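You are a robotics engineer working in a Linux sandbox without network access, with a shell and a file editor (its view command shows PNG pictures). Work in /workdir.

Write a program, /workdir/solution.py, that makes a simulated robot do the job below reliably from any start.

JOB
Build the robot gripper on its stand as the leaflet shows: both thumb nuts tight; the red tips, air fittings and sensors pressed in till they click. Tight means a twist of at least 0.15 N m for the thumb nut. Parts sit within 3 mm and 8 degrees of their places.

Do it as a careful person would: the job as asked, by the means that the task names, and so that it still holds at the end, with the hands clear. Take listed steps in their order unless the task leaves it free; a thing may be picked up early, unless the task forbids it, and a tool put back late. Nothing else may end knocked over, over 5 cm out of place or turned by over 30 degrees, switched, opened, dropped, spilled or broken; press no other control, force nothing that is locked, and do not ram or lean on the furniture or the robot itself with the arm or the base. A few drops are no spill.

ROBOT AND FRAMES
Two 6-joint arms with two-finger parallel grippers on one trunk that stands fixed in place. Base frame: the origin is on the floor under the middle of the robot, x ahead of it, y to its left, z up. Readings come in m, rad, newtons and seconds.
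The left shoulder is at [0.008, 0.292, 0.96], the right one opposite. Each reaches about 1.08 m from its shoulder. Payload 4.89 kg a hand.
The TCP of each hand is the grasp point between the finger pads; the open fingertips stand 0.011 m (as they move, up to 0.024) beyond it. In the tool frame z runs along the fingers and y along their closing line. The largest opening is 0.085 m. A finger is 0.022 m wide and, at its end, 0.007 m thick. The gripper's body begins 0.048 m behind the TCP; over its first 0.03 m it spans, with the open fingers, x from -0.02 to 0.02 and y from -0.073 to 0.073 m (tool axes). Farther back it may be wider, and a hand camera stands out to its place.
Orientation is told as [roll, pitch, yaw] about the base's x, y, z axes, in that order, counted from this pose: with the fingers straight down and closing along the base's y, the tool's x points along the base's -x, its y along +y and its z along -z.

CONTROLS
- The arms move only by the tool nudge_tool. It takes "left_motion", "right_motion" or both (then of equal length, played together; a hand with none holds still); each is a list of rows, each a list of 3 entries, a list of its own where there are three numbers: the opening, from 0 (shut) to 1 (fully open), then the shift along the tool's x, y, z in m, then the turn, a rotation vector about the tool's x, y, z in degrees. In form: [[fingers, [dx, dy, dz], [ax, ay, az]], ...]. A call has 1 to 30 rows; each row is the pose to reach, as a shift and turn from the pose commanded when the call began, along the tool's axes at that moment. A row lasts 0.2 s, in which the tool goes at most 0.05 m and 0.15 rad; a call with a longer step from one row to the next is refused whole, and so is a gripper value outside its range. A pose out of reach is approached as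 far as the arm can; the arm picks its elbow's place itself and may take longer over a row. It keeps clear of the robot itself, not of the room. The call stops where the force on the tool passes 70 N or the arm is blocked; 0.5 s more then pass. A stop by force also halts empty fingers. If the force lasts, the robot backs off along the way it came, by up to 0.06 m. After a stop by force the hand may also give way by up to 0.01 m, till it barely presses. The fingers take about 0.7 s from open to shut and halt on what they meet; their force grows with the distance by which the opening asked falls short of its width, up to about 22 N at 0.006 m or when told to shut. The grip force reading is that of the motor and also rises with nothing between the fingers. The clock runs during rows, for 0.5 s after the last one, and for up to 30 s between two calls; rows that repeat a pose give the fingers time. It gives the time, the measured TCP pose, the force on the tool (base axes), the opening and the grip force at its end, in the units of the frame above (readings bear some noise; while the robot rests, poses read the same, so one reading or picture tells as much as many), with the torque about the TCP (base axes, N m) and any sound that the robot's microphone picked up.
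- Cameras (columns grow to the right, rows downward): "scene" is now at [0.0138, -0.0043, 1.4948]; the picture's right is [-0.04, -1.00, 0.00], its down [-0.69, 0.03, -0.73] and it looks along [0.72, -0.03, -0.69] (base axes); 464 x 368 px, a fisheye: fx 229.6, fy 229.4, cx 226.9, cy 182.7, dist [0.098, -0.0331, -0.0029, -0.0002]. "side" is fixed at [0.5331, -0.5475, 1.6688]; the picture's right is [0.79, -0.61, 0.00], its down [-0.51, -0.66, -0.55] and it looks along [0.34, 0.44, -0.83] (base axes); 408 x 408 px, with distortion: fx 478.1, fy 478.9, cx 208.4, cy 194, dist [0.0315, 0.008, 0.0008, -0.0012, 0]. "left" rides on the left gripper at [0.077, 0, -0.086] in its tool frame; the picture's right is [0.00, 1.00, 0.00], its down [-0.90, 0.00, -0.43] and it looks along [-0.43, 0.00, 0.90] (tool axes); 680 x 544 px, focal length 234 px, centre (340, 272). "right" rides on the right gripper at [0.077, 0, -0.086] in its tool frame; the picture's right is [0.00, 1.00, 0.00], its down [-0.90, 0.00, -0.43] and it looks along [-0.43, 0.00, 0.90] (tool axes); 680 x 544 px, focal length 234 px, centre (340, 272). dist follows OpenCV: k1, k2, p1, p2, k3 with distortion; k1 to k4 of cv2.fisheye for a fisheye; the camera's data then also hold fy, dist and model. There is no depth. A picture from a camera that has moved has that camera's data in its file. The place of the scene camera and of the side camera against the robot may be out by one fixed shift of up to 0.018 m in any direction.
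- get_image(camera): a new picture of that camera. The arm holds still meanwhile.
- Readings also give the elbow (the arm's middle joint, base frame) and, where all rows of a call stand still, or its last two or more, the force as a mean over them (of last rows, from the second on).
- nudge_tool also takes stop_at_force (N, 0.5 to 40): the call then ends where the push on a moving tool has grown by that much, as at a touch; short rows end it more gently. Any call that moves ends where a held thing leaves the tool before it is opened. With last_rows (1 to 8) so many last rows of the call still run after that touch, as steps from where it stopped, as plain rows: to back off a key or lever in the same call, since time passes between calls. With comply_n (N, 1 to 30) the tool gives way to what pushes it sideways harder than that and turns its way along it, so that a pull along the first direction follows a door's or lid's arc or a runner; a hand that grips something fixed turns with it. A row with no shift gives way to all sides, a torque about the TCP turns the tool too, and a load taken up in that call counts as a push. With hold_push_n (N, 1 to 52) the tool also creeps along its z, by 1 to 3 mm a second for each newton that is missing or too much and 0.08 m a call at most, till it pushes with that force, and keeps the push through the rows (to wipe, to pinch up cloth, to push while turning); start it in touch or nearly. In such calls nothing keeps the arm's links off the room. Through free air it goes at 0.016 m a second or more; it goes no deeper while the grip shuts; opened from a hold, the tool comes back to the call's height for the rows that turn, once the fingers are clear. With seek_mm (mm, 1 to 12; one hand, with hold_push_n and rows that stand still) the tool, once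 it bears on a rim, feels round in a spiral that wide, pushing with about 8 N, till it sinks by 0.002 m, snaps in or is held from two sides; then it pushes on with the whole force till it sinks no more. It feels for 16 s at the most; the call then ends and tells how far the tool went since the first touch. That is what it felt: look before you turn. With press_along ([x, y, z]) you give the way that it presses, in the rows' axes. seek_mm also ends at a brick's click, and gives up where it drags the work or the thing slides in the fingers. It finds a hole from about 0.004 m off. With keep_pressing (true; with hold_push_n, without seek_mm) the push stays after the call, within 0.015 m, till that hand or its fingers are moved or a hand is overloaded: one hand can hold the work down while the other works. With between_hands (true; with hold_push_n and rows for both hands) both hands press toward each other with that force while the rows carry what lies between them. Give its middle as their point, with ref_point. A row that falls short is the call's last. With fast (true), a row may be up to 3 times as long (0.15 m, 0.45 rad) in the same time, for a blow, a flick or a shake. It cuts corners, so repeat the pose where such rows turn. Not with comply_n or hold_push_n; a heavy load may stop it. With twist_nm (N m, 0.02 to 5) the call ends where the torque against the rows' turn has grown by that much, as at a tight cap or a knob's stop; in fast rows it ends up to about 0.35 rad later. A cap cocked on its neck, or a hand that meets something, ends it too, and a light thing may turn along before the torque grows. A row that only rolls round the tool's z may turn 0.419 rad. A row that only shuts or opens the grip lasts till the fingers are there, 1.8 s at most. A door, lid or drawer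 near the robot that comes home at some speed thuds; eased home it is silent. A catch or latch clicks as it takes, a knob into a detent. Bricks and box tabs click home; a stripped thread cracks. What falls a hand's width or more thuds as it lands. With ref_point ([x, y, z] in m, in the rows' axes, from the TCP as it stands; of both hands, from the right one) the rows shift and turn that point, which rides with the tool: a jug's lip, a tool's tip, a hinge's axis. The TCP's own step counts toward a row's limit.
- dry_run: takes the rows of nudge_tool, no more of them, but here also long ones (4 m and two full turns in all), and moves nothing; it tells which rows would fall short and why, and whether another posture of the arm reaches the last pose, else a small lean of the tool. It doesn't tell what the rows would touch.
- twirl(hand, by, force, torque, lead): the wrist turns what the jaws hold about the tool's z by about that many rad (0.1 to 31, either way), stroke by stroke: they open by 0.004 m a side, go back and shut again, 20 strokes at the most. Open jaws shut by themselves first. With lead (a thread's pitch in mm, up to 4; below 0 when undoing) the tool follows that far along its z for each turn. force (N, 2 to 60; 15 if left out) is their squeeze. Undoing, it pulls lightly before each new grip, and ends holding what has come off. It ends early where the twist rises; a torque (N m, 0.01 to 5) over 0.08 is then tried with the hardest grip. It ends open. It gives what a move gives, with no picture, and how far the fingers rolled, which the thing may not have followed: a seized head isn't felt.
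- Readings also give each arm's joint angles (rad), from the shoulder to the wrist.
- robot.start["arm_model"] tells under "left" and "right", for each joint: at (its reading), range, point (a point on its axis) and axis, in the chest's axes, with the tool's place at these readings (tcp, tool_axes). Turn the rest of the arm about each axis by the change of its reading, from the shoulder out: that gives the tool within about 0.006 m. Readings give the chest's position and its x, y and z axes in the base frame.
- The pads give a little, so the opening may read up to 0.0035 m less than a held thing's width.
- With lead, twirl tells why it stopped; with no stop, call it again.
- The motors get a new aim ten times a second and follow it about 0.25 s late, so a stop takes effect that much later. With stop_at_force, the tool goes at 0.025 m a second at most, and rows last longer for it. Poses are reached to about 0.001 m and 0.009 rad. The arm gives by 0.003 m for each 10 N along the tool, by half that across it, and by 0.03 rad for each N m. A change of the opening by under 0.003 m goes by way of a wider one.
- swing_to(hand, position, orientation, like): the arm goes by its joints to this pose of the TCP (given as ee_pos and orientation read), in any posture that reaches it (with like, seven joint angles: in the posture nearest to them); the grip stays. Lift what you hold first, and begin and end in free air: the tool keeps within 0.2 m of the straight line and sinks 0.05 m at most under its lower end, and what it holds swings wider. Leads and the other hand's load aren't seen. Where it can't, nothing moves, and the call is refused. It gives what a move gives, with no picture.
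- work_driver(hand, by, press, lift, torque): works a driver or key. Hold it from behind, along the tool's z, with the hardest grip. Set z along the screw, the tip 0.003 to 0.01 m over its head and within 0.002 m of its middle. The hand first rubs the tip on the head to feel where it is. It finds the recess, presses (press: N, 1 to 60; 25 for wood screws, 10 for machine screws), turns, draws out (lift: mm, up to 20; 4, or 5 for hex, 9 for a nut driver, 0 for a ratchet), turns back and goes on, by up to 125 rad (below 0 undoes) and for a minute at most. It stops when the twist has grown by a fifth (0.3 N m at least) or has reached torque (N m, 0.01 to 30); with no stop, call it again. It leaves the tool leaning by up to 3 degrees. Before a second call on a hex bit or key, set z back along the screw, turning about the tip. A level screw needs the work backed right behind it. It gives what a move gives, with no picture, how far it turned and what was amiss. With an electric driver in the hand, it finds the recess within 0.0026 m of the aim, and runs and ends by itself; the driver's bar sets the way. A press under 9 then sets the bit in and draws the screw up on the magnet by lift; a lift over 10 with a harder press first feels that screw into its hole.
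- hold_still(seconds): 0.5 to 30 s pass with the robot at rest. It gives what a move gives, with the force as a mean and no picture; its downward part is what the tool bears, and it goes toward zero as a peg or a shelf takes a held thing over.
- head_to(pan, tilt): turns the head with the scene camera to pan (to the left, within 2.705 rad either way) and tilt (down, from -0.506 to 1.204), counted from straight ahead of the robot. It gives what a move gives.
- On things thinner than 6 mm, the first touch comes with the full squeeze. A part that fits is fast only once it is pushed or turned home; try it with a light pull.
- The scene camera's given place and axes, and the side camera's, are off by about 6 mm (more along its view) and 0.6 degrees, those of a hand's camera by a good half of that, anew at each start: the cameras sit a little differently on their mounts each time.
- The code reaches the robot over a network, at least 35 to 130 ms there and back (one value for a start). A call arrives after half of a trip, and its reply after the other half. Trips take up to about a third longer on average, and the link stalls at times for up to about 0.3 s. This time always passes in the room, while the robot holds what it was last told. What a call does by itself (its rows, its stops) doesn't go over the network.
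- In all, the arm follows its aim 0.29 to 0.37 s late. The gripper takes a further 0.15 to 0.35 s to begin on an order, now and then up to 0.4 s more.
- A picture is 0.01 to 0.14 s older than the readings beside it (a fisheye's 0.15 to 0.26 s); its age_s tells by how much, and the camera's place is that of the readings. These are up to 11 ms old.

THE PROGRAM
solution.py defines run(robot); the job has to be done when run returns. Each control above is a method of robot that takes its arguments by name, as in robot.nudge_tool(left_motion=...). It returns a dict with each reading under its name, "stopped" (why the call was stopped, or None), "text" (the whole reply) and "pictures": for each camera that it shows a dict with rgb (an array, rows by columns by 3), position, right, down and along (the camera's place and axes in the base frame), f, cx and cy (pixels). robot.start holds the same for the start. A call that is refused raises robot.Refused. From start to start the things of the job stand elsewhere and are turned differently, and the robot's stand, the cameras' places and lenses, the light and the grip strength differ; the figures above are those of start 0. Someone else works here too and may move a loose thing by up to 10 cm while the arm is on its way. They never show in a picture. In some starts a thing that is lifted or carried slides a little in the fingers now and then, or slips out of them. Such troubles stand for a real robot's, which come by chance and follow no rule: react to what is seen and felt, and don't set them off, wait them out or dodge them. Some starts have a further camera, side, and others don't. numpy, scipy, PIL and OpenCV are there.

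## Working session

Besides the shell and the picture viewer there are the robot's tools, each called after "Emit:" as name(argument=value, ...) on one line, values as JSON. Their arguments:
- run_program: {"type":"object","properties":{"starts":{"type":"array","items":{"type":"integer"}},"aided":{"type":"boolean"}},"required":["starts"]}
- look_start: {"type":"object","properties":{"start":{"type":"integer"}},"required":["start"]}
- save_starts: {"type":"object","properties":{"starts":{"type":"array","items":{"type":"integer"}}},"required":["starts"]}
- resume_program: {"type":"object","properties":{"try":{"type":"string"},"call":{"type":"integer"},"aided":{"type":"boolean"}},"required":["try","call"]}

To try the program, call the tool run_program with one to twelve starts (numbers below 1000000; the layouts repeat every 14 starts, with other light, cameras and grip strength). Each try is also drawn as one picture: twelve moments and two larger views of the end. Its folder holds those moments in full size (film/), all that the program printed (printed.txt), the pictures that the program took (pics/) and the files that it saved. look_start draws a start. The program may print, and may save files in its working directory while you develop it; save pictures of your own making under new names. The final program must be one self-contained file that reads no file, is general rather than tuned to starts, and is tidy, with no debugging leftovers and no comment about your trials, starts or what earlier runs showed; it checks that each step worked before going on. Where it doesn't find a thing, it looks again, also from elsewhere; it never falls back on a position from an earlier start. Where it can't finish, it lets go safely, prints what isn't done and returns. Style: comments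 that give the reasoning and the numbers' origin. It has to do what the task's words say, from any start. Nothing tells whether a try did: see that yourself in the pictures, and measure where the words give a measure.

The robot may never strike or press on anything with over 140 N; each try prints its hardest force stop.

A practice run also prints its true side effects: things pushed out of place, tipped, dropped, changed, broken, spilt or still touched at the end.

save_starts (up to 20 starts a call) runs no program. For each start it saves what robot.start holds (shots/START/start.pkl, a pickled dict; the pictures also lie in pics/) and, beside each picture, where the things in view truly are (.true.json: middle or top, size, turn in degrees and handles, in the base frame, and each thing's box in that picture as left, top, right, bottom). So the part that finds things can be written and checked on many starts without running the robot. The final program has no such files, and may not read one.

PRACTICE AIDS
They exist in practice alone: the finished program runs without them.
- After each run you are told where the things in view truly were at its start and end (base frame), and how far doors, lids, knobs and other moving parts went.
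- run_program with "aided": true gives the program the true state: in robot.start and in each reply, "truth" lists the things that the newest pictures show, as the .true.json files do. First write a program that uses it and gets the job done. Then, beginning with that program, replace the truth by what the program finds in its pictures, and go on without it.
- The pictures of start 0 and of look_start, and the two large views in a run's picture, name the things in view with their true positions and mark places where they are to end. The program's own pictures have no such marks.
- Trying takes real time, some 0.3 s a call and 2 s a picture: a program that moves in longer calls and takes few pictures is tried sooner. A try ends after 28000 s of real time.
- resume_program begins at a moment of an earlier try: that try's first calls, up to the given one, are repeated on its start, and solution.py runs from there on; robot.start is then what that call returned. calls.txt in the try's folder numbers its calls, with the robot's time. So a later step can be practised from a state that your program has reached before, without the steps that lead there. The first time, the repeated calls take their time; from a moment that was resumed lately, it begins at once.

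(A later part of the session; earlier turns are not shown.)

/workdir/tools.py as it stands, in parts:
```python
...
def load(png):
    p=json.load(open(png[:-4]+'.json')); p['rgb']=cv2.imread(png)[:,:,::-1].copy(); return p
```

Emit:
run_program(starts=[63,64,65,66,67,68,69,70,71,72,73,74])

```text
start 63: the program ran to its end; ended at 1227 s after 516 calls; force stops 0; side effects: none; picture: runs/028_start63/film.png
truly, at the start (base frame, m): adapter plate middle [0.801, 0.272, 0.747], turned -120.0 degrees; gripper housing middle [0.919, 0.258, 0.758], turned -131.0 degrees; pinion middle [0.661, 0.378, 0.75], turned -15.0 degrees; cover plate middle [0.687, 0.304, 0.756], turned -136.0 degrees; short dowel middle [0.519, -0.013, 0.754], turned 54.0 degrees; toothed rack middle [0.746, 0.41, 0.757], turned 41.0 degrees; spacer collar middle [0.468, 0.088, 0.744], turned -16.0 degrees; gripper finger middle [0.578, -0.192, 0.77], turned -59.0 degrees; short dowel middle [0.589, -0.266, 0.754], turned -48.0 degrees; toothed rack middle [1.014, 0.235, 0.757], turned -161.0 degrees; spacer collar middle [0.814, 0.14, 0.744], turned -177.0 degrees; gripper finger middle [0.593, 0.26, 0.77], turned 23.0 degrees; thumb nut middle [0.539, 0.088, 0.749], turned -116.0 degrees; finger tip middle [0.457, -0.13, 0.751], turned 103.0 degrees; air fitting middle [0.623, 0.047, 0.759], turned -120.0 degrees; jaw sensor middle [0.486, -0.053, 0.764], turned -126.0 degrees
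truly, at the end (base frame, m): adapter plate middle [0.718, 0.145, 0.777], turned 45.0 degrees; gripper housing middle [0.717, 0.145, 0.802], turned -135.0 degrees; pinion middle [0.718, 0.145, 0.812], turned -42.0 degrees; cover plate middle [0.718, 0.145, 0.818], turned -135.0 degrees; short dowel middle [0.702, 0.13, 0.768], turned 69.0 degrees; toothed rack middle [0.728, 0.134, 0.819], turned -134.0 degrees; spacer collar middle [0.751, 0.178, 0.826], turned 6.0 degrees; gripper finger middle [0.727, 0.165, 0.853], turned 45.0 degrees; short dowel middle [0.734, 0.161, 0.768], turned -4.0 degrees; toothed rack middle [0.708, 0.157, 0.819], turned 45.0 degrees; spacer collar middle [0.684, 0.112, 0.826], turned 33.0 degrees; gripper finger middle [0.709, 0.126, 0.853], turned -134.0 degrees; thumb nut middle [0.751, 0.178, 0.84], turned -138.0 degrees; finger tip middle [0.734, 0.158, 0.877], turned -136.0 degrees; air fitting middle [0.655, 0.102, 0.807], turned -121.0 degrees; jaw sensor middle [0.761, 0.208, 0.808], turned -21.0 degrees
The gripper is built.

start 64: the program ran to its end; ended at 1452 s after 614 calls; force stops 0; side effects: none; picture: runs/028_start64/film.png
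truly, at the start (base frame, m): adapter plate middle [0.971, 0.53, 0.747], turned 16.0 degrees; gripper housing middle [0.87, 0.35, 0.758], turned -48.0 degrees; pinion middle [0.998, 0.406, 0.75], turned -140.0 degrees; cover plate middle [0.699, 0.296, 0.756], turned -122.0 degrees; short dowel middle [0.872, -0.058, 0.745], turned 94.0 degrees; toothed rack middle [0.789, 0.523, 0.757], turned -34.0 degrees; spacer collar middle [0.694, -0.117, 0.744], turned 86.0 degrees; gripper finger middle [1.032, -0.151, 0.77], turned 157.0 degrees; short dowel middle [0.859, 0.047, 0.754], turned 29.0 degrees; toothed rack middle [0.858, 0.508, 0.757], turned 62.0 degrees; spacer collar middle [0.704, 0.146, 0.744], turned 114.0 degrees; gripper finger middle [0.74, 0.067, 0.77], turned 178.0 degrees; thumb nut middle [0.804, -0.084, 0.749], turned 109.0 degrees; finger tip middle [0.807, 0.006, 0.751], turned 35.0 degrees; air fitting middle [0.998, -0.102, 0.759], turned -117.0 degrees; jaw sensor middle [0.918, 0.185, 0.764], turned 146.0 degrees
truly, at the end (base frame, m): adapter plate middle [0.856, 0.16, 0.777], turned -90.0 degrees; gripper housing middle [0.855, 0.16, 0.802], turned -90.0 degrees; pinion middle [0.855, 0.16, 0.812], turned 146.0 degrees; cover plate middle [0.855, 0.16, 0.818], turned 90.0 degrees; short dowel middle [0.855, 0.182, 0.768], turned 0.0 degrees; toothed rack middle [0.84, 0.161, 0.819], turned 90.0 degrees; spacer collar middle [0.854, 0.207, 0.826], turned 128.0 degrees; gripper finger middle [0.848, 0.179, 0.853], turned 90.0 degrees; short dowel middle [0.855, 0.138, 0.768], turned -31.0 degrees; toothed rack middle [0.871, 0.16, 0.819], turned -90.0 degrees; spacer collar middle [0.856, 0.113, 0.826], turned 144.0 degrees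; gripper finger middle [0.863, 0.14, 0.853], turned -90.0 degrees; thumb nut middle [0.855, 0.113, 0.84], turned 107.0 degrees; finger tip middle [0.853, 0.14, 0.877], turned -90.0 degrees; air fitting middle [0.869, 0.235, 0.807], turned -11.0 degrees; jaw sensor middle [0.87, 0.085, 0.808], turned 72.0 degrees
Trying again: the thumb nut slipped out of the fingers
Trying again: the red tip slipped out of the fingers
The gripper is built.

start 65: the program ran to its end; ended at 1447 s after 632 calls; force stops 0; side effects: none; picture: runs/028_start65/film.png
truly, at the start (base frame, m): adapter plate middle [0.882, 0.278, 0.747], turned 79.0 degrees; gripper housing middle [0.972, 0.302, 0.758], turned -89.0 degrees; pinion middle [0.835, 0.054, 0.75], turned -131.0 degrees; cover plate middle [0.789, 0.279, 0.756], turned -82.0 degrees; short dowel middle [0.833, 0.011, 0.754], turned 94.0 degrees; toothed rack middle [0.89, 0.443, 0.757], turned -20.0 degrees; spacer collar middle [0.759, 0.159, 0.744], turned -27.0 degrees; gripper finger middle [0.905, -0.142, 0.77], turned -25.0 degrees; short dowel middle [0.753, 0.08, 0.754], turned 77.0 degrees; toothed rack middle [0.7, 0.361, 0.757], turned 57.0 degrees; spacer collar middle [0.841, 0.129, 0.744], turned -76.0 degrees; gripper finger middle [0.692, 0.142, 0.77], turned 149.0 degrees; thumb nut middle [0.748, -0.058, 0.749], turned -49.0 degrees; finger tip middle [0.83, -0.029, 0.751], turned 59.0 degrees; air fitting middle [0.743, 0.031, 0.759], turned 160.0 degrees; jaw sensor middle [0.783, 0.037, 0.764], turned -132.0 degrees
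truly, at the end (base frame, m): adapter plate middle [0.905, 0.109, 0.777], turned -90.0 degrees; gripper housing middle [0.904, 0.109, 0.802], turned -90.0 degrees; pinion middle [0.904, 0.11, 0.812], turned 64.0 degrees; cover plate middle [0.905, 0.11, 0.818], turned -90.0 degrees; short dowel middle [0.905, 0.088, 0.768], turned 49.0 degrees; toothed rack middle [0.92, 0.11, 0.819], turned -90.0 degrees; spacer collar middle [0.905, 0.158, 0.826], turned 1.0 degrees; gripper finger middle [0.897, 0.13, 0.853], turned 90.0 degrees; short dowel middle [0.905, 0.132, 0.768], turned 3.0 degrees; toothed rack middle [0.889, 0.11, 0.819], turned 90.0 degrees; spacer collar middle [0.906, 0.063, 0.826], turned -76.0 degrees; gripper finger middle [0.912, 0.091, 0.853], turned -90.0 degrees; thumb nut middle [0.905, 0.157, 0.84], turned -50.0 degrees; finger tip middle [0.902, 0.091, 0.877], turned 90.0 degrees; air fitting middle [0.89, 0.034, 0.807], turned -171.0 degrees; jaw sensor middle [0.918, 0.034, 0.808], turned 3.0 degrees
Trying again: the pinion slipped out of the fingers
Trying again: the fingers didn't get the thumb nut
Trying again: the air fitting slipped out of the fingers
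The gripper is built.

start 66: the program ran to its end; ended at 1345 s after 565 calls; force stops 0; side effects: none; picture: runs/028_start66/film.png
truly, at the start (base frame, m): adapter plate middle [0.92, 0.399, 0.747], turned 72.0 degrees; gripper housing middle [0.989, 0.193, 0.758], turned -138.0 degrees; pinion middle [1.051, 0.096, 0.75], turned 173.0 degrees; cover plate middle [0.854, 0.234, 0.756], turned -136.0 degrees; short dowel middle [0.647, -0.308, 0.754], turned 161.0 degrees; toothed rack middle [0.956, 0.284, 0.757], turned -131.0 degrees; spacer collar middle [0.904, 0.105, 0.744], turned 82.0 degrees; gripper finger middle [0.671, 0.261, 0.77], turned -52.0 degrees; short dowel middle [0.674, -0.272, 0.754], turned 71.0 degrees; toothed rack middle [1.074, 0.323, 0.757], turned 144.0 degrees; spacer collar middle [0.644, 0.016, 0.744], turned -95.0 degrees; gripper finger middle [0.731, 0.151, 0.77], turned -54.0 degrees; thumb nut middle [0.597, -0.13, 0.749], turned 118.0 degrees; finger tip middle [0.603, 0.183, 0.751], turned -149.0 degrees; air fitting middle [0.595, -0.036, 0.759], turned 170.0 degrees; jaw sensor middle [0.471, -0.077, 0.764], turned -58.0 degrees
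truly, at the end (base frame, m): adapter plate middle [0.789, 0.075, 0.777], turned 45.0 degrees; gripper housing middle [0.789, 0.074, 0.802], turned -135.0 degrees; pinion middle [0.788, 0.074, 0.812], turned 146.0 degrees; cover plate middle [0.788, 0.075, 0.818], turned -135.0 degrees; short dowel middle [0.804, 0.09, 0.768], turned -169.0 degrees; toothed rack middle [0.8, 0.064, 0.819], turned -135.0 degrees; spacer collar middle [0.822, 0.108, 0.826], turned 38.0 degrees; gripper finger middle [0.797, 0.093, 0.853], turned 45.0 degrees; short dowel middle [0.773, 0.059, 0.768], turned 116.0 degrees; toothed rack middle [0.778, 0.086, 0.819], turned 45.0 degrees; spacer collar middle [0.755, 0.041, 0.826], turned -93.0 degrees; gripper finger middle [0.781, 0.056, 0.853], turned -135.0 degrees; thumb nut middle [0.822, 0.108, 0.84], turned 115.0 degrees; finger tip middle [0.773, 0.063, 0.877], turned -134.0 degrees; air fitting middle [0.852, 0.117, 0.807], turned -130.0 degrees; jaw sensor middle [0.746, 0.011, 0.808], turned -12.0 degrees
Trying again: the pinion slipped out of the fingers
The gripper is built.

start 67: the program ran to its end; ended at 1237 s after 515 calls; force stops 0; side effects: none; picture: runs/028_start67/film.png
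truly, at the start (base frame, m): adapter plate middle [0.764, 0.332, 0.747], turned -166.0 degrees; gripper housing middle [0.925, 0.215, 0.758], turned -92.0 degrees; pinion middle [0.744, -0.091, 0.75], turned -179.0 degrees; cover plate middle [0.712, 0.151, 0.756], turned -95.0 degrees; short dowel middle [0.913, -0.081, 0.754], turned -93.0 degrees; toothed rack middle [0.897, 0.363, 0.757], turned -119.0 degrees; spacer collar middle [0.788, -0.009, 0.744], turned 105.0 degrees; gripper finger middle [0.862, -0.112, 0.77], turned -173.0 degrees; short dowel middle [0.808, -0.303, 0.754], turned 26.0 degrees; toothed rack middle [1.0, 0.294, 0.757], turned -98.0 degrees; spacer collar middle [0.664, -0.057, 0.744], turned 86.0 degrees; gripper finger middle [1.055, -0.327, 0.77], turned 129.0 degrees; thumb nut middle [0.785, 0.155, 0.749], turned -117.0 degrees; finger tip middle [1.014, -0.383, 0.751], turned 71.0 degrees; air fitting middle [0.854, -0.198, 0.759], turned 36.0 degrees; jaw sensor middle [0.742, -0.371, 0.764], turned 103.0 degrees
truly, at the end (base frame, m): adapter plate middle [0.856, 0.01, 0.777], turned 90.0 degrees; gripper housing middle [0.855, 0.011, 0.802], turned -90.0 degrees; pinion middle [0.855, 0.01, 0.812], turned -171.0 degrees; cover plate middle [0.855, 0.011, 0.818], turned -90.0 degrees; short dowel middle [0.855, -0.012, 0.768], turned -58.0 degrees; toothed rack middle [0.84, 0.009, 0.819], turned 90.0 degrees; spacer collar middle [0.854, -0.037, 0.826], turned 126.0 degrees; gripper finger middle [0.863, -0.009, 0.853], turned -90.0 degrees; short dowel middle [0.855, 0.032, 0.768], turned 71.0 degrees; toothed rack middle [0.871, 0.01, 0.819], turned -90.0 degrees; spacer collar middle [0.855, 0.057, 0.826], turned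 142.0 degrees; gripper finger middle [0.848, 0.028, 0.853], turned 90.0 degrees; thumb nut middle [0.855, 0.057, 0.84], turned -133.0 degrees; finger tip middle [0.858, 0.028, 0.877], turned 90.0 degrees; air fitting middle [0.841, -0.064, 0.807], turned 111.0 degrees; jaw sensor middle [0.841, 0.086, 0.808], turned 88.0 degrees
The gripper is built.

start 68: the program ran to its end; ended at 1323 s after 530 calls; force stops 0; side effects: none; picture: runs/028_start68/film.png
truly, at the start (base frame, m): adapter plate middle [0.847, 0.206, 0.747], turned -96.0 degrees; gripper housing middle [0.785, 0.32, 0.758], turned -1.0 degrees; pinion middle [0.94, 0.433, 0.75], turned 109.0 degrees; cover plate middle [0.696, 0.117, 0.756], turned -105.0 degrees; short dowel middle [0.871, -0.173, 0.754], turned -60.0 degrees; toothed rack middle [0.743, 0.417, 0.757], turned 11.0 degrees; spacer collar middle [1.023, -0.295, 0.744], turned -44.0 degrees; gripper finger middle [0.828, -0.166, 0.77], turned -18.0 degrees; short dowel middle [0.858, -0.038, 0.754], turned 72.0 degrees; toothed rack middle [0.872, 0.43, 0.757], turned -137.0 degrees; spacer collar middle [0.792, 0.005, 0.744], turned 44.0 degrees; gripper finger middle [0.942, 0.109, 0.77], turned -157.0 degrees; thumb nut middle [0.678, -0.195, 0.749], turned 110.0 degrees; finger tip middle [0.635, -0.146, 0.751], turned -62.0 degrees; air fitting middle [0.67, -0.074, 0.759], turned -151.0 degrees; jaw sensor middle [0.641, -0.255, 0.764], turned 133.0 degrees
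truly, at the end (base frame, m): adapter plate middle [0.855, 0.06, 0.777], turned -90.0 degrees; gripper housing middle [0.855, 0.06, 0.802], turned -90.0 degrees; pinion middle [0.855, 0.061, 0.812], turned 81.0 degrees; cover plate middle [0.856, 0.061, 0.818], turned 90.0 degrees; short dowel middle [0.855, 0.082, 0.768], turned -30.0 degrees; toothed rack middle [0.84, 0.061, 0.819], turned 90.0 degrees; spacer collar middle [0.854, 0.107, 0.826], turned -14.0 degrees; gripper finger middle [0.848, 0.08, 0.853], turned 90.0 degrees; short dowel middle [0.855, 0.038, 0.768], turned 71.0 degrees; toothed rack middle [0.871, 0.061, 0.819], turned -90.0 degrees; spacer collar middle [0.855, 0.013, 0.826], turned 43.0 degrees; gripper finger middle [0.863, 0.041, 0.853], turned -90.0 degrees; thumb nut middle [0.855, 0.107, 0.84], turned 100.0 degrees; finger tip middle [0.858, 0.08, 0.877], turned -89.0 degrees; air fitting middle [0.841, -0.015, 0.807], turned -89.0 degrees; jaw sensor middle [0.841, 0.135, 0.808], turned 117.0 degrees
The gripper is built.

start 69: the program ran to its end; ended at 1309 s after 525 calls; force stops 0; side effects: none; picture: runs/028_start69/film.png
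truly, at the start (base frame, m): adapter plate middle [0.798, 0.264, 0.747], turned -24.0 degrees; gripper housing middle [0.923, 0.245, 0.758], turned -88.0 degrees; pinion middle [1.096, 0.277, 0.75], turned -22.0 degrees; cover plate middle [0.733, 0.121, 0.756], turned -90.0 degrees; short dowel middle [0.78, 0.014, 0.754], turned -149.0 degrees; toothed rack middle [0.816, 0.37, 0.757], turned 156.0 degrees; spacer collar middle [0.857, -0.096, 0.744], turned -136.0 degrees; gripper finger middle [0.845, -0.167, 0.77], turned -160.0 degrees; short dowel middle [0.906, -0.086, 0.754], turned -172.0 degrees; toothed rack middle [1.034, 0.3, 0.757], turned -172.0 degrees; spacer collar middle [1.04, -0.308, 0.744], turned 10.0 degrees; gripper finger middle [0.644, -0.139, 0.77], turned -176.0 degrees; thumb nut middle [0.677, 0.076, 0.749], turned -77.0 degrees; finger tip middle [0.662, -0.043, 0.751], turned 67.0 degrees; air fitting middle [0.903, 0.101, 0.759], turned -30.0 degrees; jaw sensor middle [1.032, -0.353, 0.764], turned -124.0 degrees
truly, at the end (base frame, m): adapter plate middle [0.856, 0.01, 0.777], turned -90.0 degrees; gripper housing middle [0.855, 0.01, 0.802], turned -90.0 degrees; cover plate middle [0.854, 0.01, 0.818], turned -90.0 degrees; short dowel middle [0.855, -0.012, 0.768], turned -74.0 degrees; toothed rack middle [0.84, 0.01, 0.819], turned 90.0 degrees; spacer collar middle [0.855, -0.037, 0.826], turned 148.0 degrees; gripper finger middle [0.863, -0.009, 0.853], turned -90.0 degrees; short dowel middle [0.855, 0.032, 0.768], turned -142.0 degrees; toothed rack middle [0.87, 0.011, 0.819], turned -90.0 degrees; spacer collar middle [0.855, 0.056, 0.826], turned 53.0 degrees; gripper finger middle [0.848, 0.03, 0.853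], turned 90.0 degrees; thumb nut middle [0.855, -0.037, 0.84], turned -111.0 degrees; finger tip middle [0.858, 0.03, 0.877], turned 89.0 degrees; air fitting middle [0.841, -0.065, 0.807], turned -135.0 degrees; jaw sensor middle [0.841, 0.085, 0.808], turned -155.0 degrees; thumb nut middle [0.855, 0.057, 0.84], turned 40.0 degrees
The gripper is built.

start 70: the program ran to its end; ended at 1576 s after 660 calls; force stops 0; side effects: none; picture: runs/028_start70/film.png
truly, at the start (base frame, m): adapter plate middle [0.82, 0.253, 0.747], turned -74.0 degrees; gripper housing middle [0.921, 0.159, 0.758], turned -96.0 degrees; pinion middle [0.676, -0.001, 0.75], turned -23.0 degrees; cover plate middle [0.741, 0.11, 0.756], turned -117.0 degrees; short dowel middle [0.832, -0.317, 0.754], turned -128.0 degrees; toothed rack middle [0.663, 0.224, 0.757], turned 18.0 degrees; spacer collar middle [0.628, 0.126, 0.744], turned -130.0 degrees; gripper finger middle [1.032, -0.334, 0.77], turned -23.0 degrees; short dowel middle [0.802, -0.294, 0.754], turned -35.0 degrees; toothed rack middle [1.046, 0.228, 0.757], turned 116.0 degrees; spacer collar middle [0.693, -0.153, 0.744], turned -48.0 degrees; gripper finger middle [1.076, -0.396, 0.77], turned -78.0 degrees; thumb nut middle [0.695, -0.267, 0.749], turned 68.0 degrees; finger tip middle [0.768, -0.403, 0.751], turned 134.0 degrees; air fitting middle [0.754, -0.158, 0.759], turned 172.0 degrees; jaw sensor middle [0.861, -0.411, 0.764], turned -87.0 degrees
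truly, at the end (base frame, m): adapter plate middle [0.855, -0.04, 0.777], turned -90.0 degrees; gripper housing middle [0.856, -0.04, 0.802], turned -90.0 degrees; pinion middle [0.855, -0.04, 0.812], turned -30.0 degrees; cover plate middle [0.855, -0.04, 0.818], turned -90.0 degrees; short dowel middle [0.855, -0.018, 0.768], turned -39.0 degrees; toothed rack middle [0.84, -0.04, 0.819], turned 90.0 degrees; spacer collar middle [0.855, 0.007, 0.826], turned 174.0 degrees; gripper finger middle [0.863, -0.058, 0.853], turned -90.0 degrees; short dowel middle [0.855, -0.062, 0.768], turned 54.0 degrees; toothed rack middle [0.87, -0.04, 0.819], turned -90.0 degrees; spacer collar middle [0.855, -0.087, 0.826], turned -54.0 degrees; gripper finger middle [0.848, -0.022, 0.853], turned 90.0 degrees; thumb nut middle [0.855, 0.007, 0.84], turned 77.0 degrees; finger tip middle [0.858, -0.022, 0.877], turned 90.0 degrees; air fitting middle [0.842, -0.115, 0.807], turned -127.0 degrees; jaw sensor middle [0.841, 0.035, 0.808], turned -132.0 degrees
Trying again: the rack slipped out of the fingers
Trying again: the cover plate slipped out of the fingers
Trying again: the thumb nut slipped out of the fingers
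The gripper is built.

start 71: the program ran to its end; ended at 1494 s after 640 calls; force stops 0; side effects: none; picture: runs/028_start71/film.png
truly, at the start (base frame, m): adapter plate middle [0.663, 0.104, 0.747], turned -103.0 degrees; gripper housing middle [0.866, 0.324, 0.758], turned -89.0 degrees; pinion middle [1.102, 0.39, 0.75], turned 127.0 degrees; cover plate middle [0.685, 0.25, 0.756], turned -103.0 degrees; short dowel middle [0.725, -0.153, 0.754], turned -160.0 degrees; toothed rack middle [0.747, 0.403, 0.757], turned -178.0 degrees; spacer collar middle [0.975, -0.176, 0.744], turned -108.0 degrees; gripper finger middle [0.68, 0.001, 0.77], turned 37.0 degrees; short dowel middle [0.816, 0.018, 0.754], turned 94.0 degrees; toothed rack middle [0.913, 0.449, 0.757], turned -17.0 degrees; spacer collar middle [0.736, -0.195, 0.744], turned -50.0 degrees; gripper finger middle [1.014, -0.24, 0.77], turned 101.0 degrees; thumb nut middle [0.921, 0.098, 0.749], turned -66.0 degrees; finger tip middle [0.777, 0.221, 0.751], turned -43.0 degrees; air fitting middle [0.804, -0.1, 0.759], turned 86.0 degrees; jaw sensor middle [0.801, -0.053, 0.764], turned 103.0 degrees
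truly, at the end (base frame, m): adapter plate middle [0.855, 0.11, 0.777], turned -90.0 degrees; gripper housing middle [0.855, 0.11, 0.802], turned 90.0 degrees; cover plate middle [0.854, 0.11, 0.818], turned 90.0 degrees; short dowel middle [0.855, 0.132, 0.768], turned 140.0 degrees; toothed rack middle [0.87, 0.109, 0.819], turned -90.0 degrees; spacer collar middle [0.855, 0.063, 0.826], turned -66.0 degrees; gripper finger middle [0.862, 0.09, 0.853], turned -90.0 degrees; short dowel middle [0.855, 0.088, 0.768], turned 5.0 degrees; toothed rack middle [0.84, 0.11, 0.819], turned 90.0 degrees; spacer collar middle [0.855, 0.156, 0.826], turned 24.0 degrees; gripper finger middle [0.847, 0.129, 0.853], turned 90.0 degrees; thumb nut middle [0.855, 0.063, 0.84], turned -97.0 degrees; finger tip middle [0.858, 0.129, 0.877], turned -90.0 degrees; air fitting middle [0.841, 0.035, 0.807], turned -155.0 degrees; jaw sensor middle [0.869, 0.035, 0.808], turned 75.0 degrees; thumb nut middle [0.855, 0.157, 0.84], turned -37.0 degrees
Trying again: the cover plate slipped out of the fingers
The gripper is built.

start 72: the program ran to its end; ended at 1323 s after 564 calls; force stops 0; side effects: none; picture: runs/028_start72/film.png
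truly, at the start (base frame, m): adapter plate middle [0.809, 0.224, 0.747], turned -91.0 degrees; gripper housing middle [0.924, 0.26, 0.758], turned -88.0 degrees; pinion middle [0.972, 0.432, 0.75], turned 171.0 degrees; cover plate middle [0.735, 0.19, 0.756], turned -90.0 degrees; short dowel middle [0.714, -0.289, 0.754], turned 82.0 degrees; toothed rack middle [0.641, 0.264, 0.757], turned -14.0 degrees; spacer collar middle [0.657, 0.186, 0.744], turned 65.0 degrees; gripper finger middle [0.779, 0.004, 0.77], turned -122.0 degrees; short dowel middle [0.846, -0.161, 0.754], turned 124.0 degrees; toothed rack middle [1.036, 0.362, 0.757], turned -45.0 degrees; spacer collar middle [0.709, -0.197, 0.744], turned -85.0 degrees; gripper finger middle [0.835, -0.094, 0.77], turned 98.0 degrees; thumb nut middle [0.689, -0.1, 0.749], turned 3.0 degrees; finger tip middle [0.776, -0.15, 0.751], turned -101.0 degrees; air fitting middle [0.954, -0.125, 0.759], turned -178.0 degrees; jaw sensor middle [0.924, 0.042, 0.764], turned 111.0 degrees
truly, at the end (base frame, m): adapter plate middle [0.855, 0.06, 0.777], turned -90.0 degrees; gripper housing middle [0.855, 0.059, 0.802], turned -90.0 degrees; pinion middle [0.855, 0.059, 0.812], turned 171.0 degrees; cover plate middle [0.854, 0.06, 0.818], turned -90.0 degrees; short dowel middle [0.855, 0.082, 0.768], turned 127.0 degrees; toothed rack middle [0.87, 0.06, 0.819], turned -91.0 degrees; spacer collar middle [0.855, 0.107, 0.826], turned 95.0 degrees; gripper finger middle [0.862, 0.041, 0.853], turned -91.0 degrees; short dowel middle [0.855, 0.038, 0.768], turned 152.0 degrees; toothed rack middle [0.839, 0.06, 0.819], turned 90.0 degrees; spacer collar middle [0.855, 0.014, 0.826], turned -26.0 degrees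; gripper finger middle [0.847, 0.079, 0.853], turned 90.0 degrees; thumb nut middle [0.855, 0.013, 0.84], turned -2.0 degrees; finger tip middle [0.852, 0.041, 0.877], turned -90.0 degrees; air fitting middle [0.84, -0.016, 0.807], turned -119.0 degrees; jaw sensor middle [0.868, -0.016, 0.808], turned 19.0 degrees
Trying again: the fingers didn't get the thumb nut
The gripper is built.

start 73: the program ran to its end; ended at 1595 s after 691 calls; force stops 0; side effects: none; picture: runs/028_start73/film.png
truly, at the start (base frame, m): adapter plate middle [1.04, 0.487, 0.747], turned 63.0 degrees; gripper housing middle [0.903, 0.392, 0.758], turned -103.0 degrees; pinion middle [0.917, 0.524, 0.75], turned 79.0 degrees; cover plate middle [0.763, 0.327, 0.756], turned -61.0 degrees; short dowel middle [0.671, 0.017, 0.754], turned 103.0 degrees; toothed rack middle [0.677, 0.362, 0.757], turned 98.0 degrees; spacer collar middle [1.064, -0.103, 0.744], turned 9.0 degrees; gripper finger middle [0.684, 0.133, 0.77], turned -154.0 degrees; short dowel middle [0.94, 0.068, 0.754], turned -34.0 degrees; toothed rack middle [0.828, 0.534, 0.757], turned 7.0 degrees; spacer collar middle [0.73, -0.163, 0.744], turned -157.0 degrees; gripper finger middle [0.746, 0.184, 0.77], turned -127.0 degrees; thumb nut middle [0.748, 0.064, 0.749], turned 55.0 degrees; finger tip middle [0.797, -0.155, 0.751], turned 168.0 degrees; air fitting middle [0.859, -0.145, 0.759], turned 140.0 degrees; jaw sensor middle [0.881, -0.021, 0.764], turned -59.0 degrees
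truly, at the end (base frame, m): adapter plate middle [0.856, 0.16, 0.777], turned 90.0 degrees; gripper housing middle [0.855, 0.16, 0.802], turned -90.0 degrees; pinion middle [0.855, 0.16, 0.812], turned 177.0 degrees; cover plate middle [0.855, 0.161, 0.818], turned -90.0 degrees; short dowel middle [0.855, 0.182, 0.768], turned 45.0 degrees; toothed rack middle [0.871, 0.16, 0.819], turned -90.0 degrees; spacer collar middle [0.855, 0.113, 0.826], turned 142.0 degrees; gripper finger middle [0.847, 0.178, 0.853], turned 90.0 degrees; short dowel middle [0.855, 0.138, 0.768], turned -65.0 degrees; toothed rack middle [0.84, 0.16, 0.819], turned 90.0 degrees; spacer collar middle [0.855, 0.206, 0.826], turned -96.0 degrees; gripper finger middle [0.863, 0.14, 0.853], turned -90.0 degrees; thumb nut middle [0.855, 0.113, 0.84], turned 32.0 degrees; finger tip middle [0.858, 0.178, 0.877], turned 90.0 degrees; air fitting middle [0.841, 0.085, 0.807], turned -176.0 degrees; jaw sensor middle [0.869, 0.085, 0.808], turned -90.0 degrees
Trying again: the housing slipped out of the fingers
Trying again: the pinion slipped out of the fingers
Trying again: the fingers didn't get the pinion
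Trying again: the cover plate slipped out of the fingers
The gripper is built.

start 74: the program ran to its end; ended at 1356 s after 527 calls; force stops 0; side effects: none; picture: runs/028_start74/film.png
truly, at the start (base frame, m): adapter plate middle [0.841, 0.18, 0.747], turned 79.0 degrees; gripper housing middle [0.928, 0.311, 0.758], turned -169.0 degrees; pinion middle [0.798, 0.28, 0.75], turned -36.0 degrees; cover plate middle [0.732, 0.145, 0.756], turned -85.0 degrees; short dowel middle [0.738, -0.379, 0.754], turned -110.0 degrees; toothed rack middle [0.711, 0.243, 0.757], turned -173.0 degrees; spacer collar middle [0.7, 0.021, 0.744], turned 118.0 degrees; gripper finger middle [0.932, -0.038, 0.77], turned -42.0 degrees; short dowel middle [1.001, -0.233, 0.754], turned -6.0 degrees; toothed rack middle [0.744, 0.35, 0.757], turned -93.0 degrees; spacer collar middle [1.003, -0.276, 0.744], turned -161.0 degrees; gripper finger middle [0.721, -0.116, 0.77], turned -175.0 degrees; thumb nut middle [0.695, -0.193, 0.749], turned -3.0 degrees; finger tip middle [0.781, -0.001, 0.751], turned -17.0 degrees; air fitting middle [0.743, -0.297, 0.759], turned 28.0 degrees; jaw sensor middle [0.847, -0.157, 0.764], turned 158.0 degrees
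truly, at the end (base frame, m): adapter plate middle [0.855, 0.009, 0.777], turned -91.0 degrees; gripper housing middle [0.855, 0.01, 0.802], turned 90.0 degrees; pinion middle [0.855, 0.011, 0.812], turned -47.0 degrees; cover plate middle [0.856, 0.01, 0.818], turned -90.0 degrees; short dowel middle [0.855, 0.032, 0.768], turned -51.0 degrees; toothed rack middle [0.87, 0.009, 0.819], turned -90.0 degrees; spacer collar middle [0.854, -0.037, 0.826], turned 117.0 degrees; gripper finger middle [0.862, -0.009, 0.853], turned -90.0 degrees; short dowel middle [0.855, -0.012, 0.768], turned -38.0 degrees; toothed rack middle [0.84, 0.01, 0.819], turned 90.0 degrees; spacer collar middle [0.855, 0.057, 0.826], turned -130.0 degrees; gripper finger middle [0.847, 0.028, 0.853], turned 90.0 degrees; thumb nut middle [0.855, -0.037, 0.84], turned -22.0 degrees; finger tip middle [0.852, -0.009, 0.877], turned 90.0 degrees; air fitting middle [0.869, 0.085, 0.807], turned -19.0 degrees; jaw sensor middle [0.868, -0.065, 0.808], turned 83.0 degrees
The gripper is built.
```

```bash
cd /workdir; cmp solution.py old/solution_final1.py && cmp solution.py runs/028_start74/solution.py && echo same; ls runs/028_start74/pics | tail -4; ls runs/028_start74/film | tail -5; python3 - <<'E'
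import glob,json,cv2,numpy as np
C={63:(.718,.145),64:(.855,.16),65:(.905,.11),66:(.789,.075),67:(.855,.01),68:(.855,.06),69:(.855,.01),70:(.855,-.04),71:(.855,.11),72:(.855,.06),73:(.855,.16),74:(.855,.01)}
tiles=[]
for s,c in C.items():
    fs=sorted([f for f in glob.glob(f'runs/028_start{s}/pics/*.png') if 'left' in f or 'right' in f],key=lambda f:int(f.split('/')[-1].split('_')[0]))
    f=fs[-1]; j=json.load(open(f[:-4]+'.json')); im=cv2.imread(f)
    d=np.array([*c,.83])-j['position']; z=d@j['along']
    u=j['cx']+j['f']*(d@j['right'])/z; v=j['cy']+j['f']*(d@j['down'])/z; r=j['f']*.125/z
    k=420/(2*r); M=np.array([[k,0,210-k*u],[0,k,210-k*v]])
    t=cv2.warpAffine(im,M,(420,420),flags=cv2.INTER_CUBIC); cv2.putText(t,f"{s} {f.split('/')[-1]}",(5,18),0,.55,(0,255,255),2); tiles.append(t)
cv2.imwrite('v/final12.png',np.vstack([np.hstack(tiles[i:i+4]) for i in (0,4,8)]))
E
```

```text
same
572_right.json
572_right.png
580_right.json
580_right.png
07_525s.png
08_861s.png
09_1036s.png
10_1215s.png
11_1356s.png
```

View /workdir/v/final12.png

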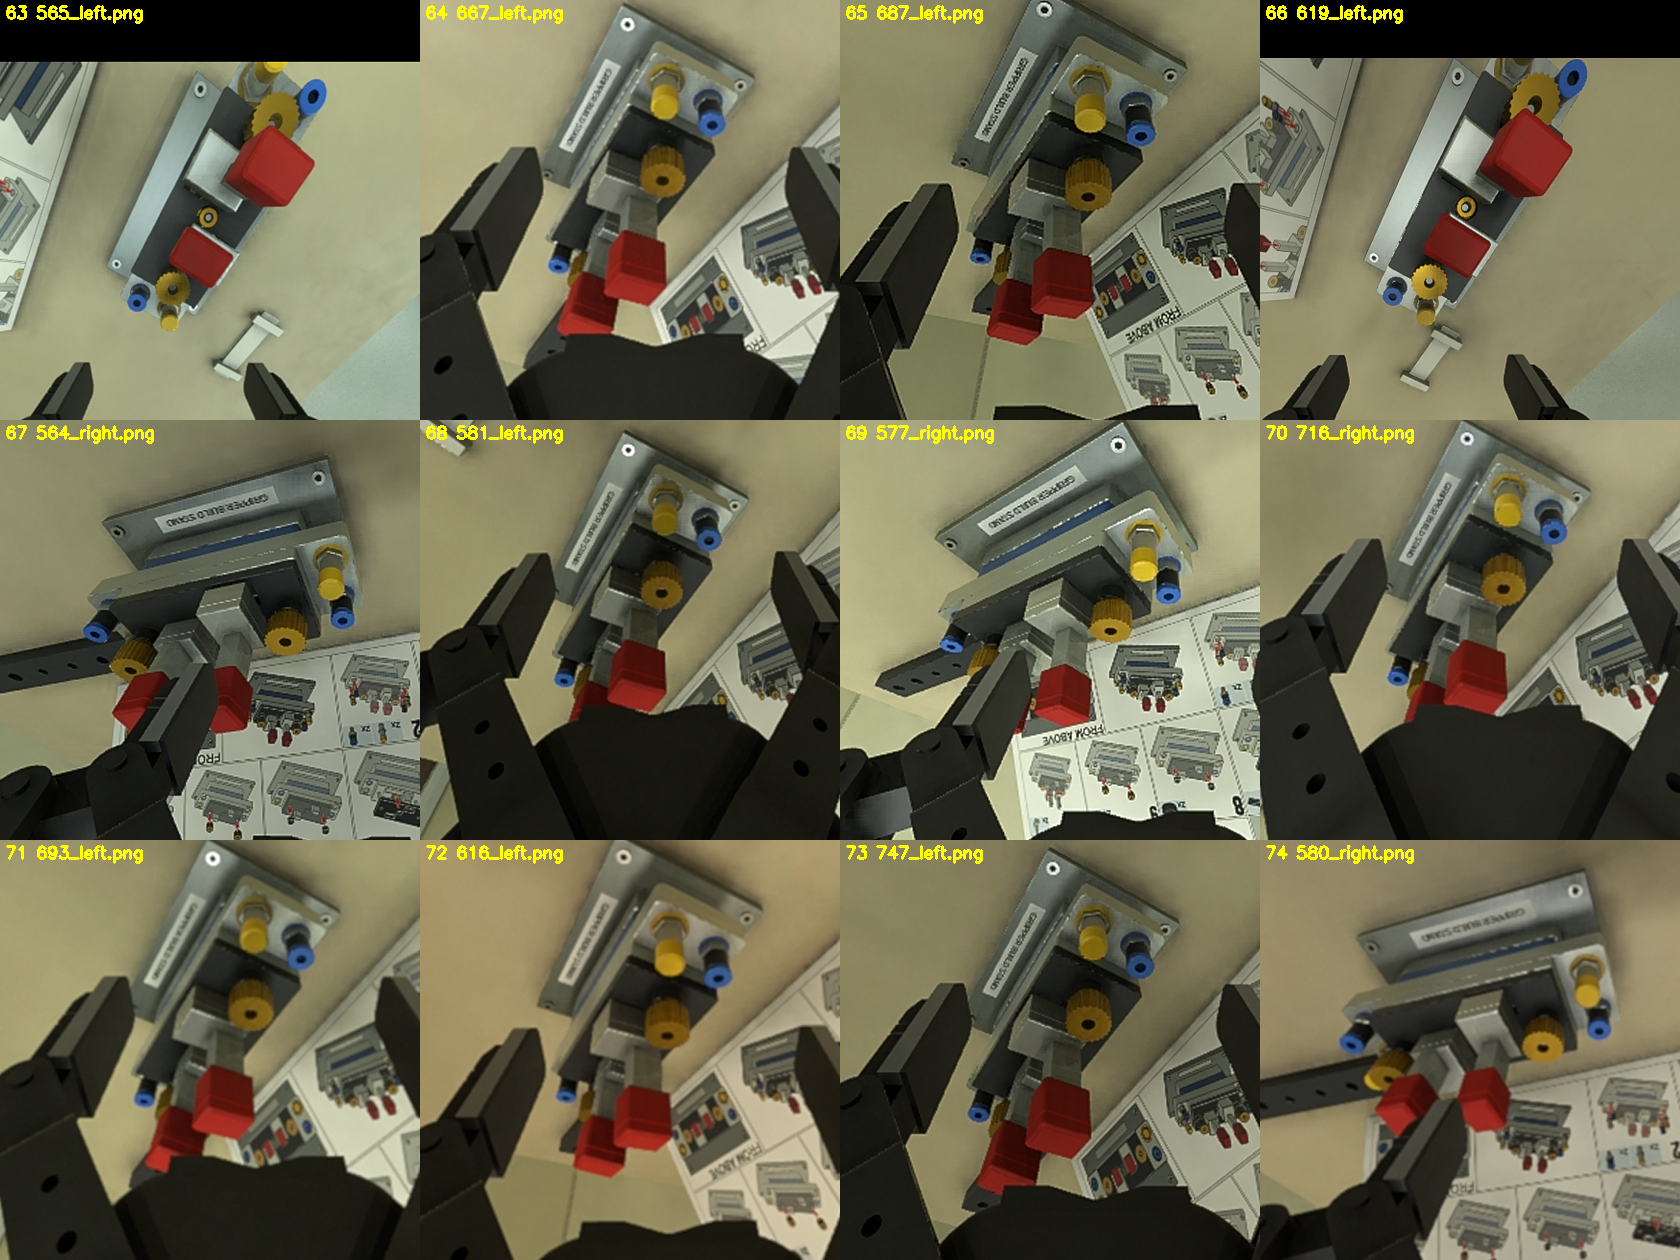

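```bash
cd /workdir; python3 - <<'E'
import glob,json,cv2,numpy as np
C={63:(.718,.145),64:(.855,.16),65:(.905,.11),66:(.789,.075),67:(.855,.01),68:(.855,.06),69:(.855,.01),70:(.855,-.04),71:(.855,.11),72:(.855,.06),73:(.855,.16),74:(.855,.01)}
tiles=[]
for s,c in C.items():
    fs=sorted([f for f in glob.glob(f'runs/028_start{s}/pics/*.png') if 'left' in f or 'right' in f],key=lambda f:int(f.split('/')[-1].split('_')[0]))
    f=fs[-4]; j=json.load(open(f[:-4]+'.json')); im=cv2.imread(f)
    d=np.array([*c,.82])-j['position']; z=d@j['along']
    u=j['cx']+j['f']*(d@j['right'])/z; v=j['cy']+j['f']*(d@j['down'])/z; r=j['f']*.14/z
    k=340/(2*r); M=np.array([[k,0,170-k*u],[0,k,170-k*v]])
    t=cv2.warpAffine(im,M,(340,340),flags=cv2.INTER_CUBIC); cv2.putText(t,f"{s} {f.split('/')[-1]}",(5,18),0,.55,(0,255,255),2); tiles.append(t)
cv2.imwrite('v/final12b.png',np.vstack([np.hstack(tiles[i:i+4]) for i in (0,4,8)]))
E
cat runs/028_start*/printed.txt | sed 's/the [a-z ]* slipped/slipped/; s/get the.*/get/' | sort | uniq -c; grep -l "slipped" runs/028_start*/printed.txt | wc -l; grep -l "Trying" runs/028_start*/printed.txt | wc -l
```

```text
     12 The gripper is built.
     12 Trying again: slipped out of the fingers
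      3 Trying again: the fingers didn't get
6
7
```

View /workdir/v/final12b.png

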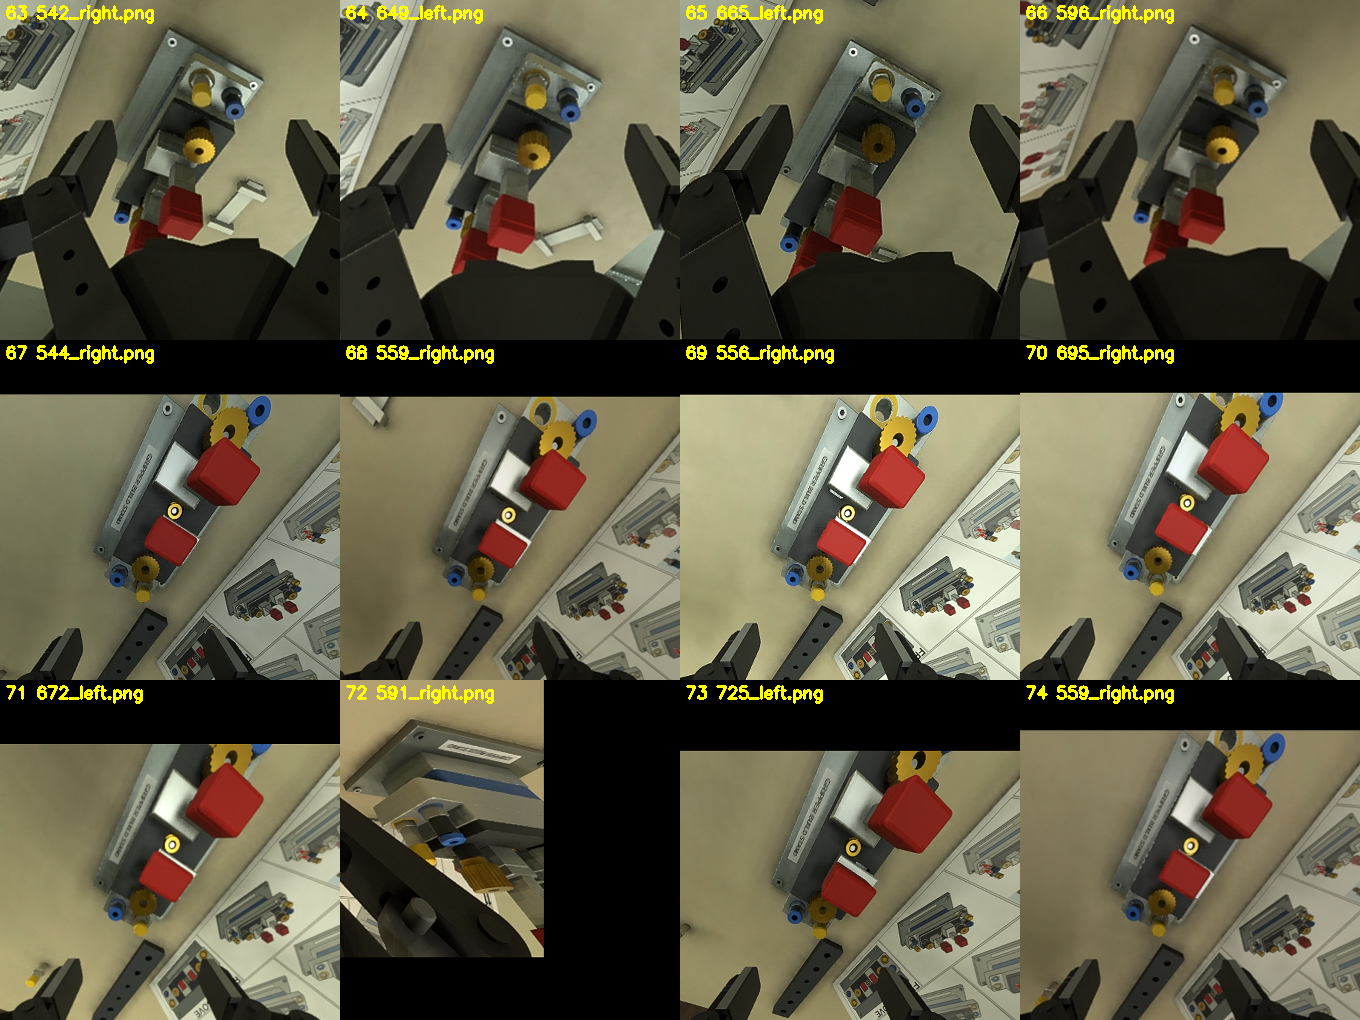

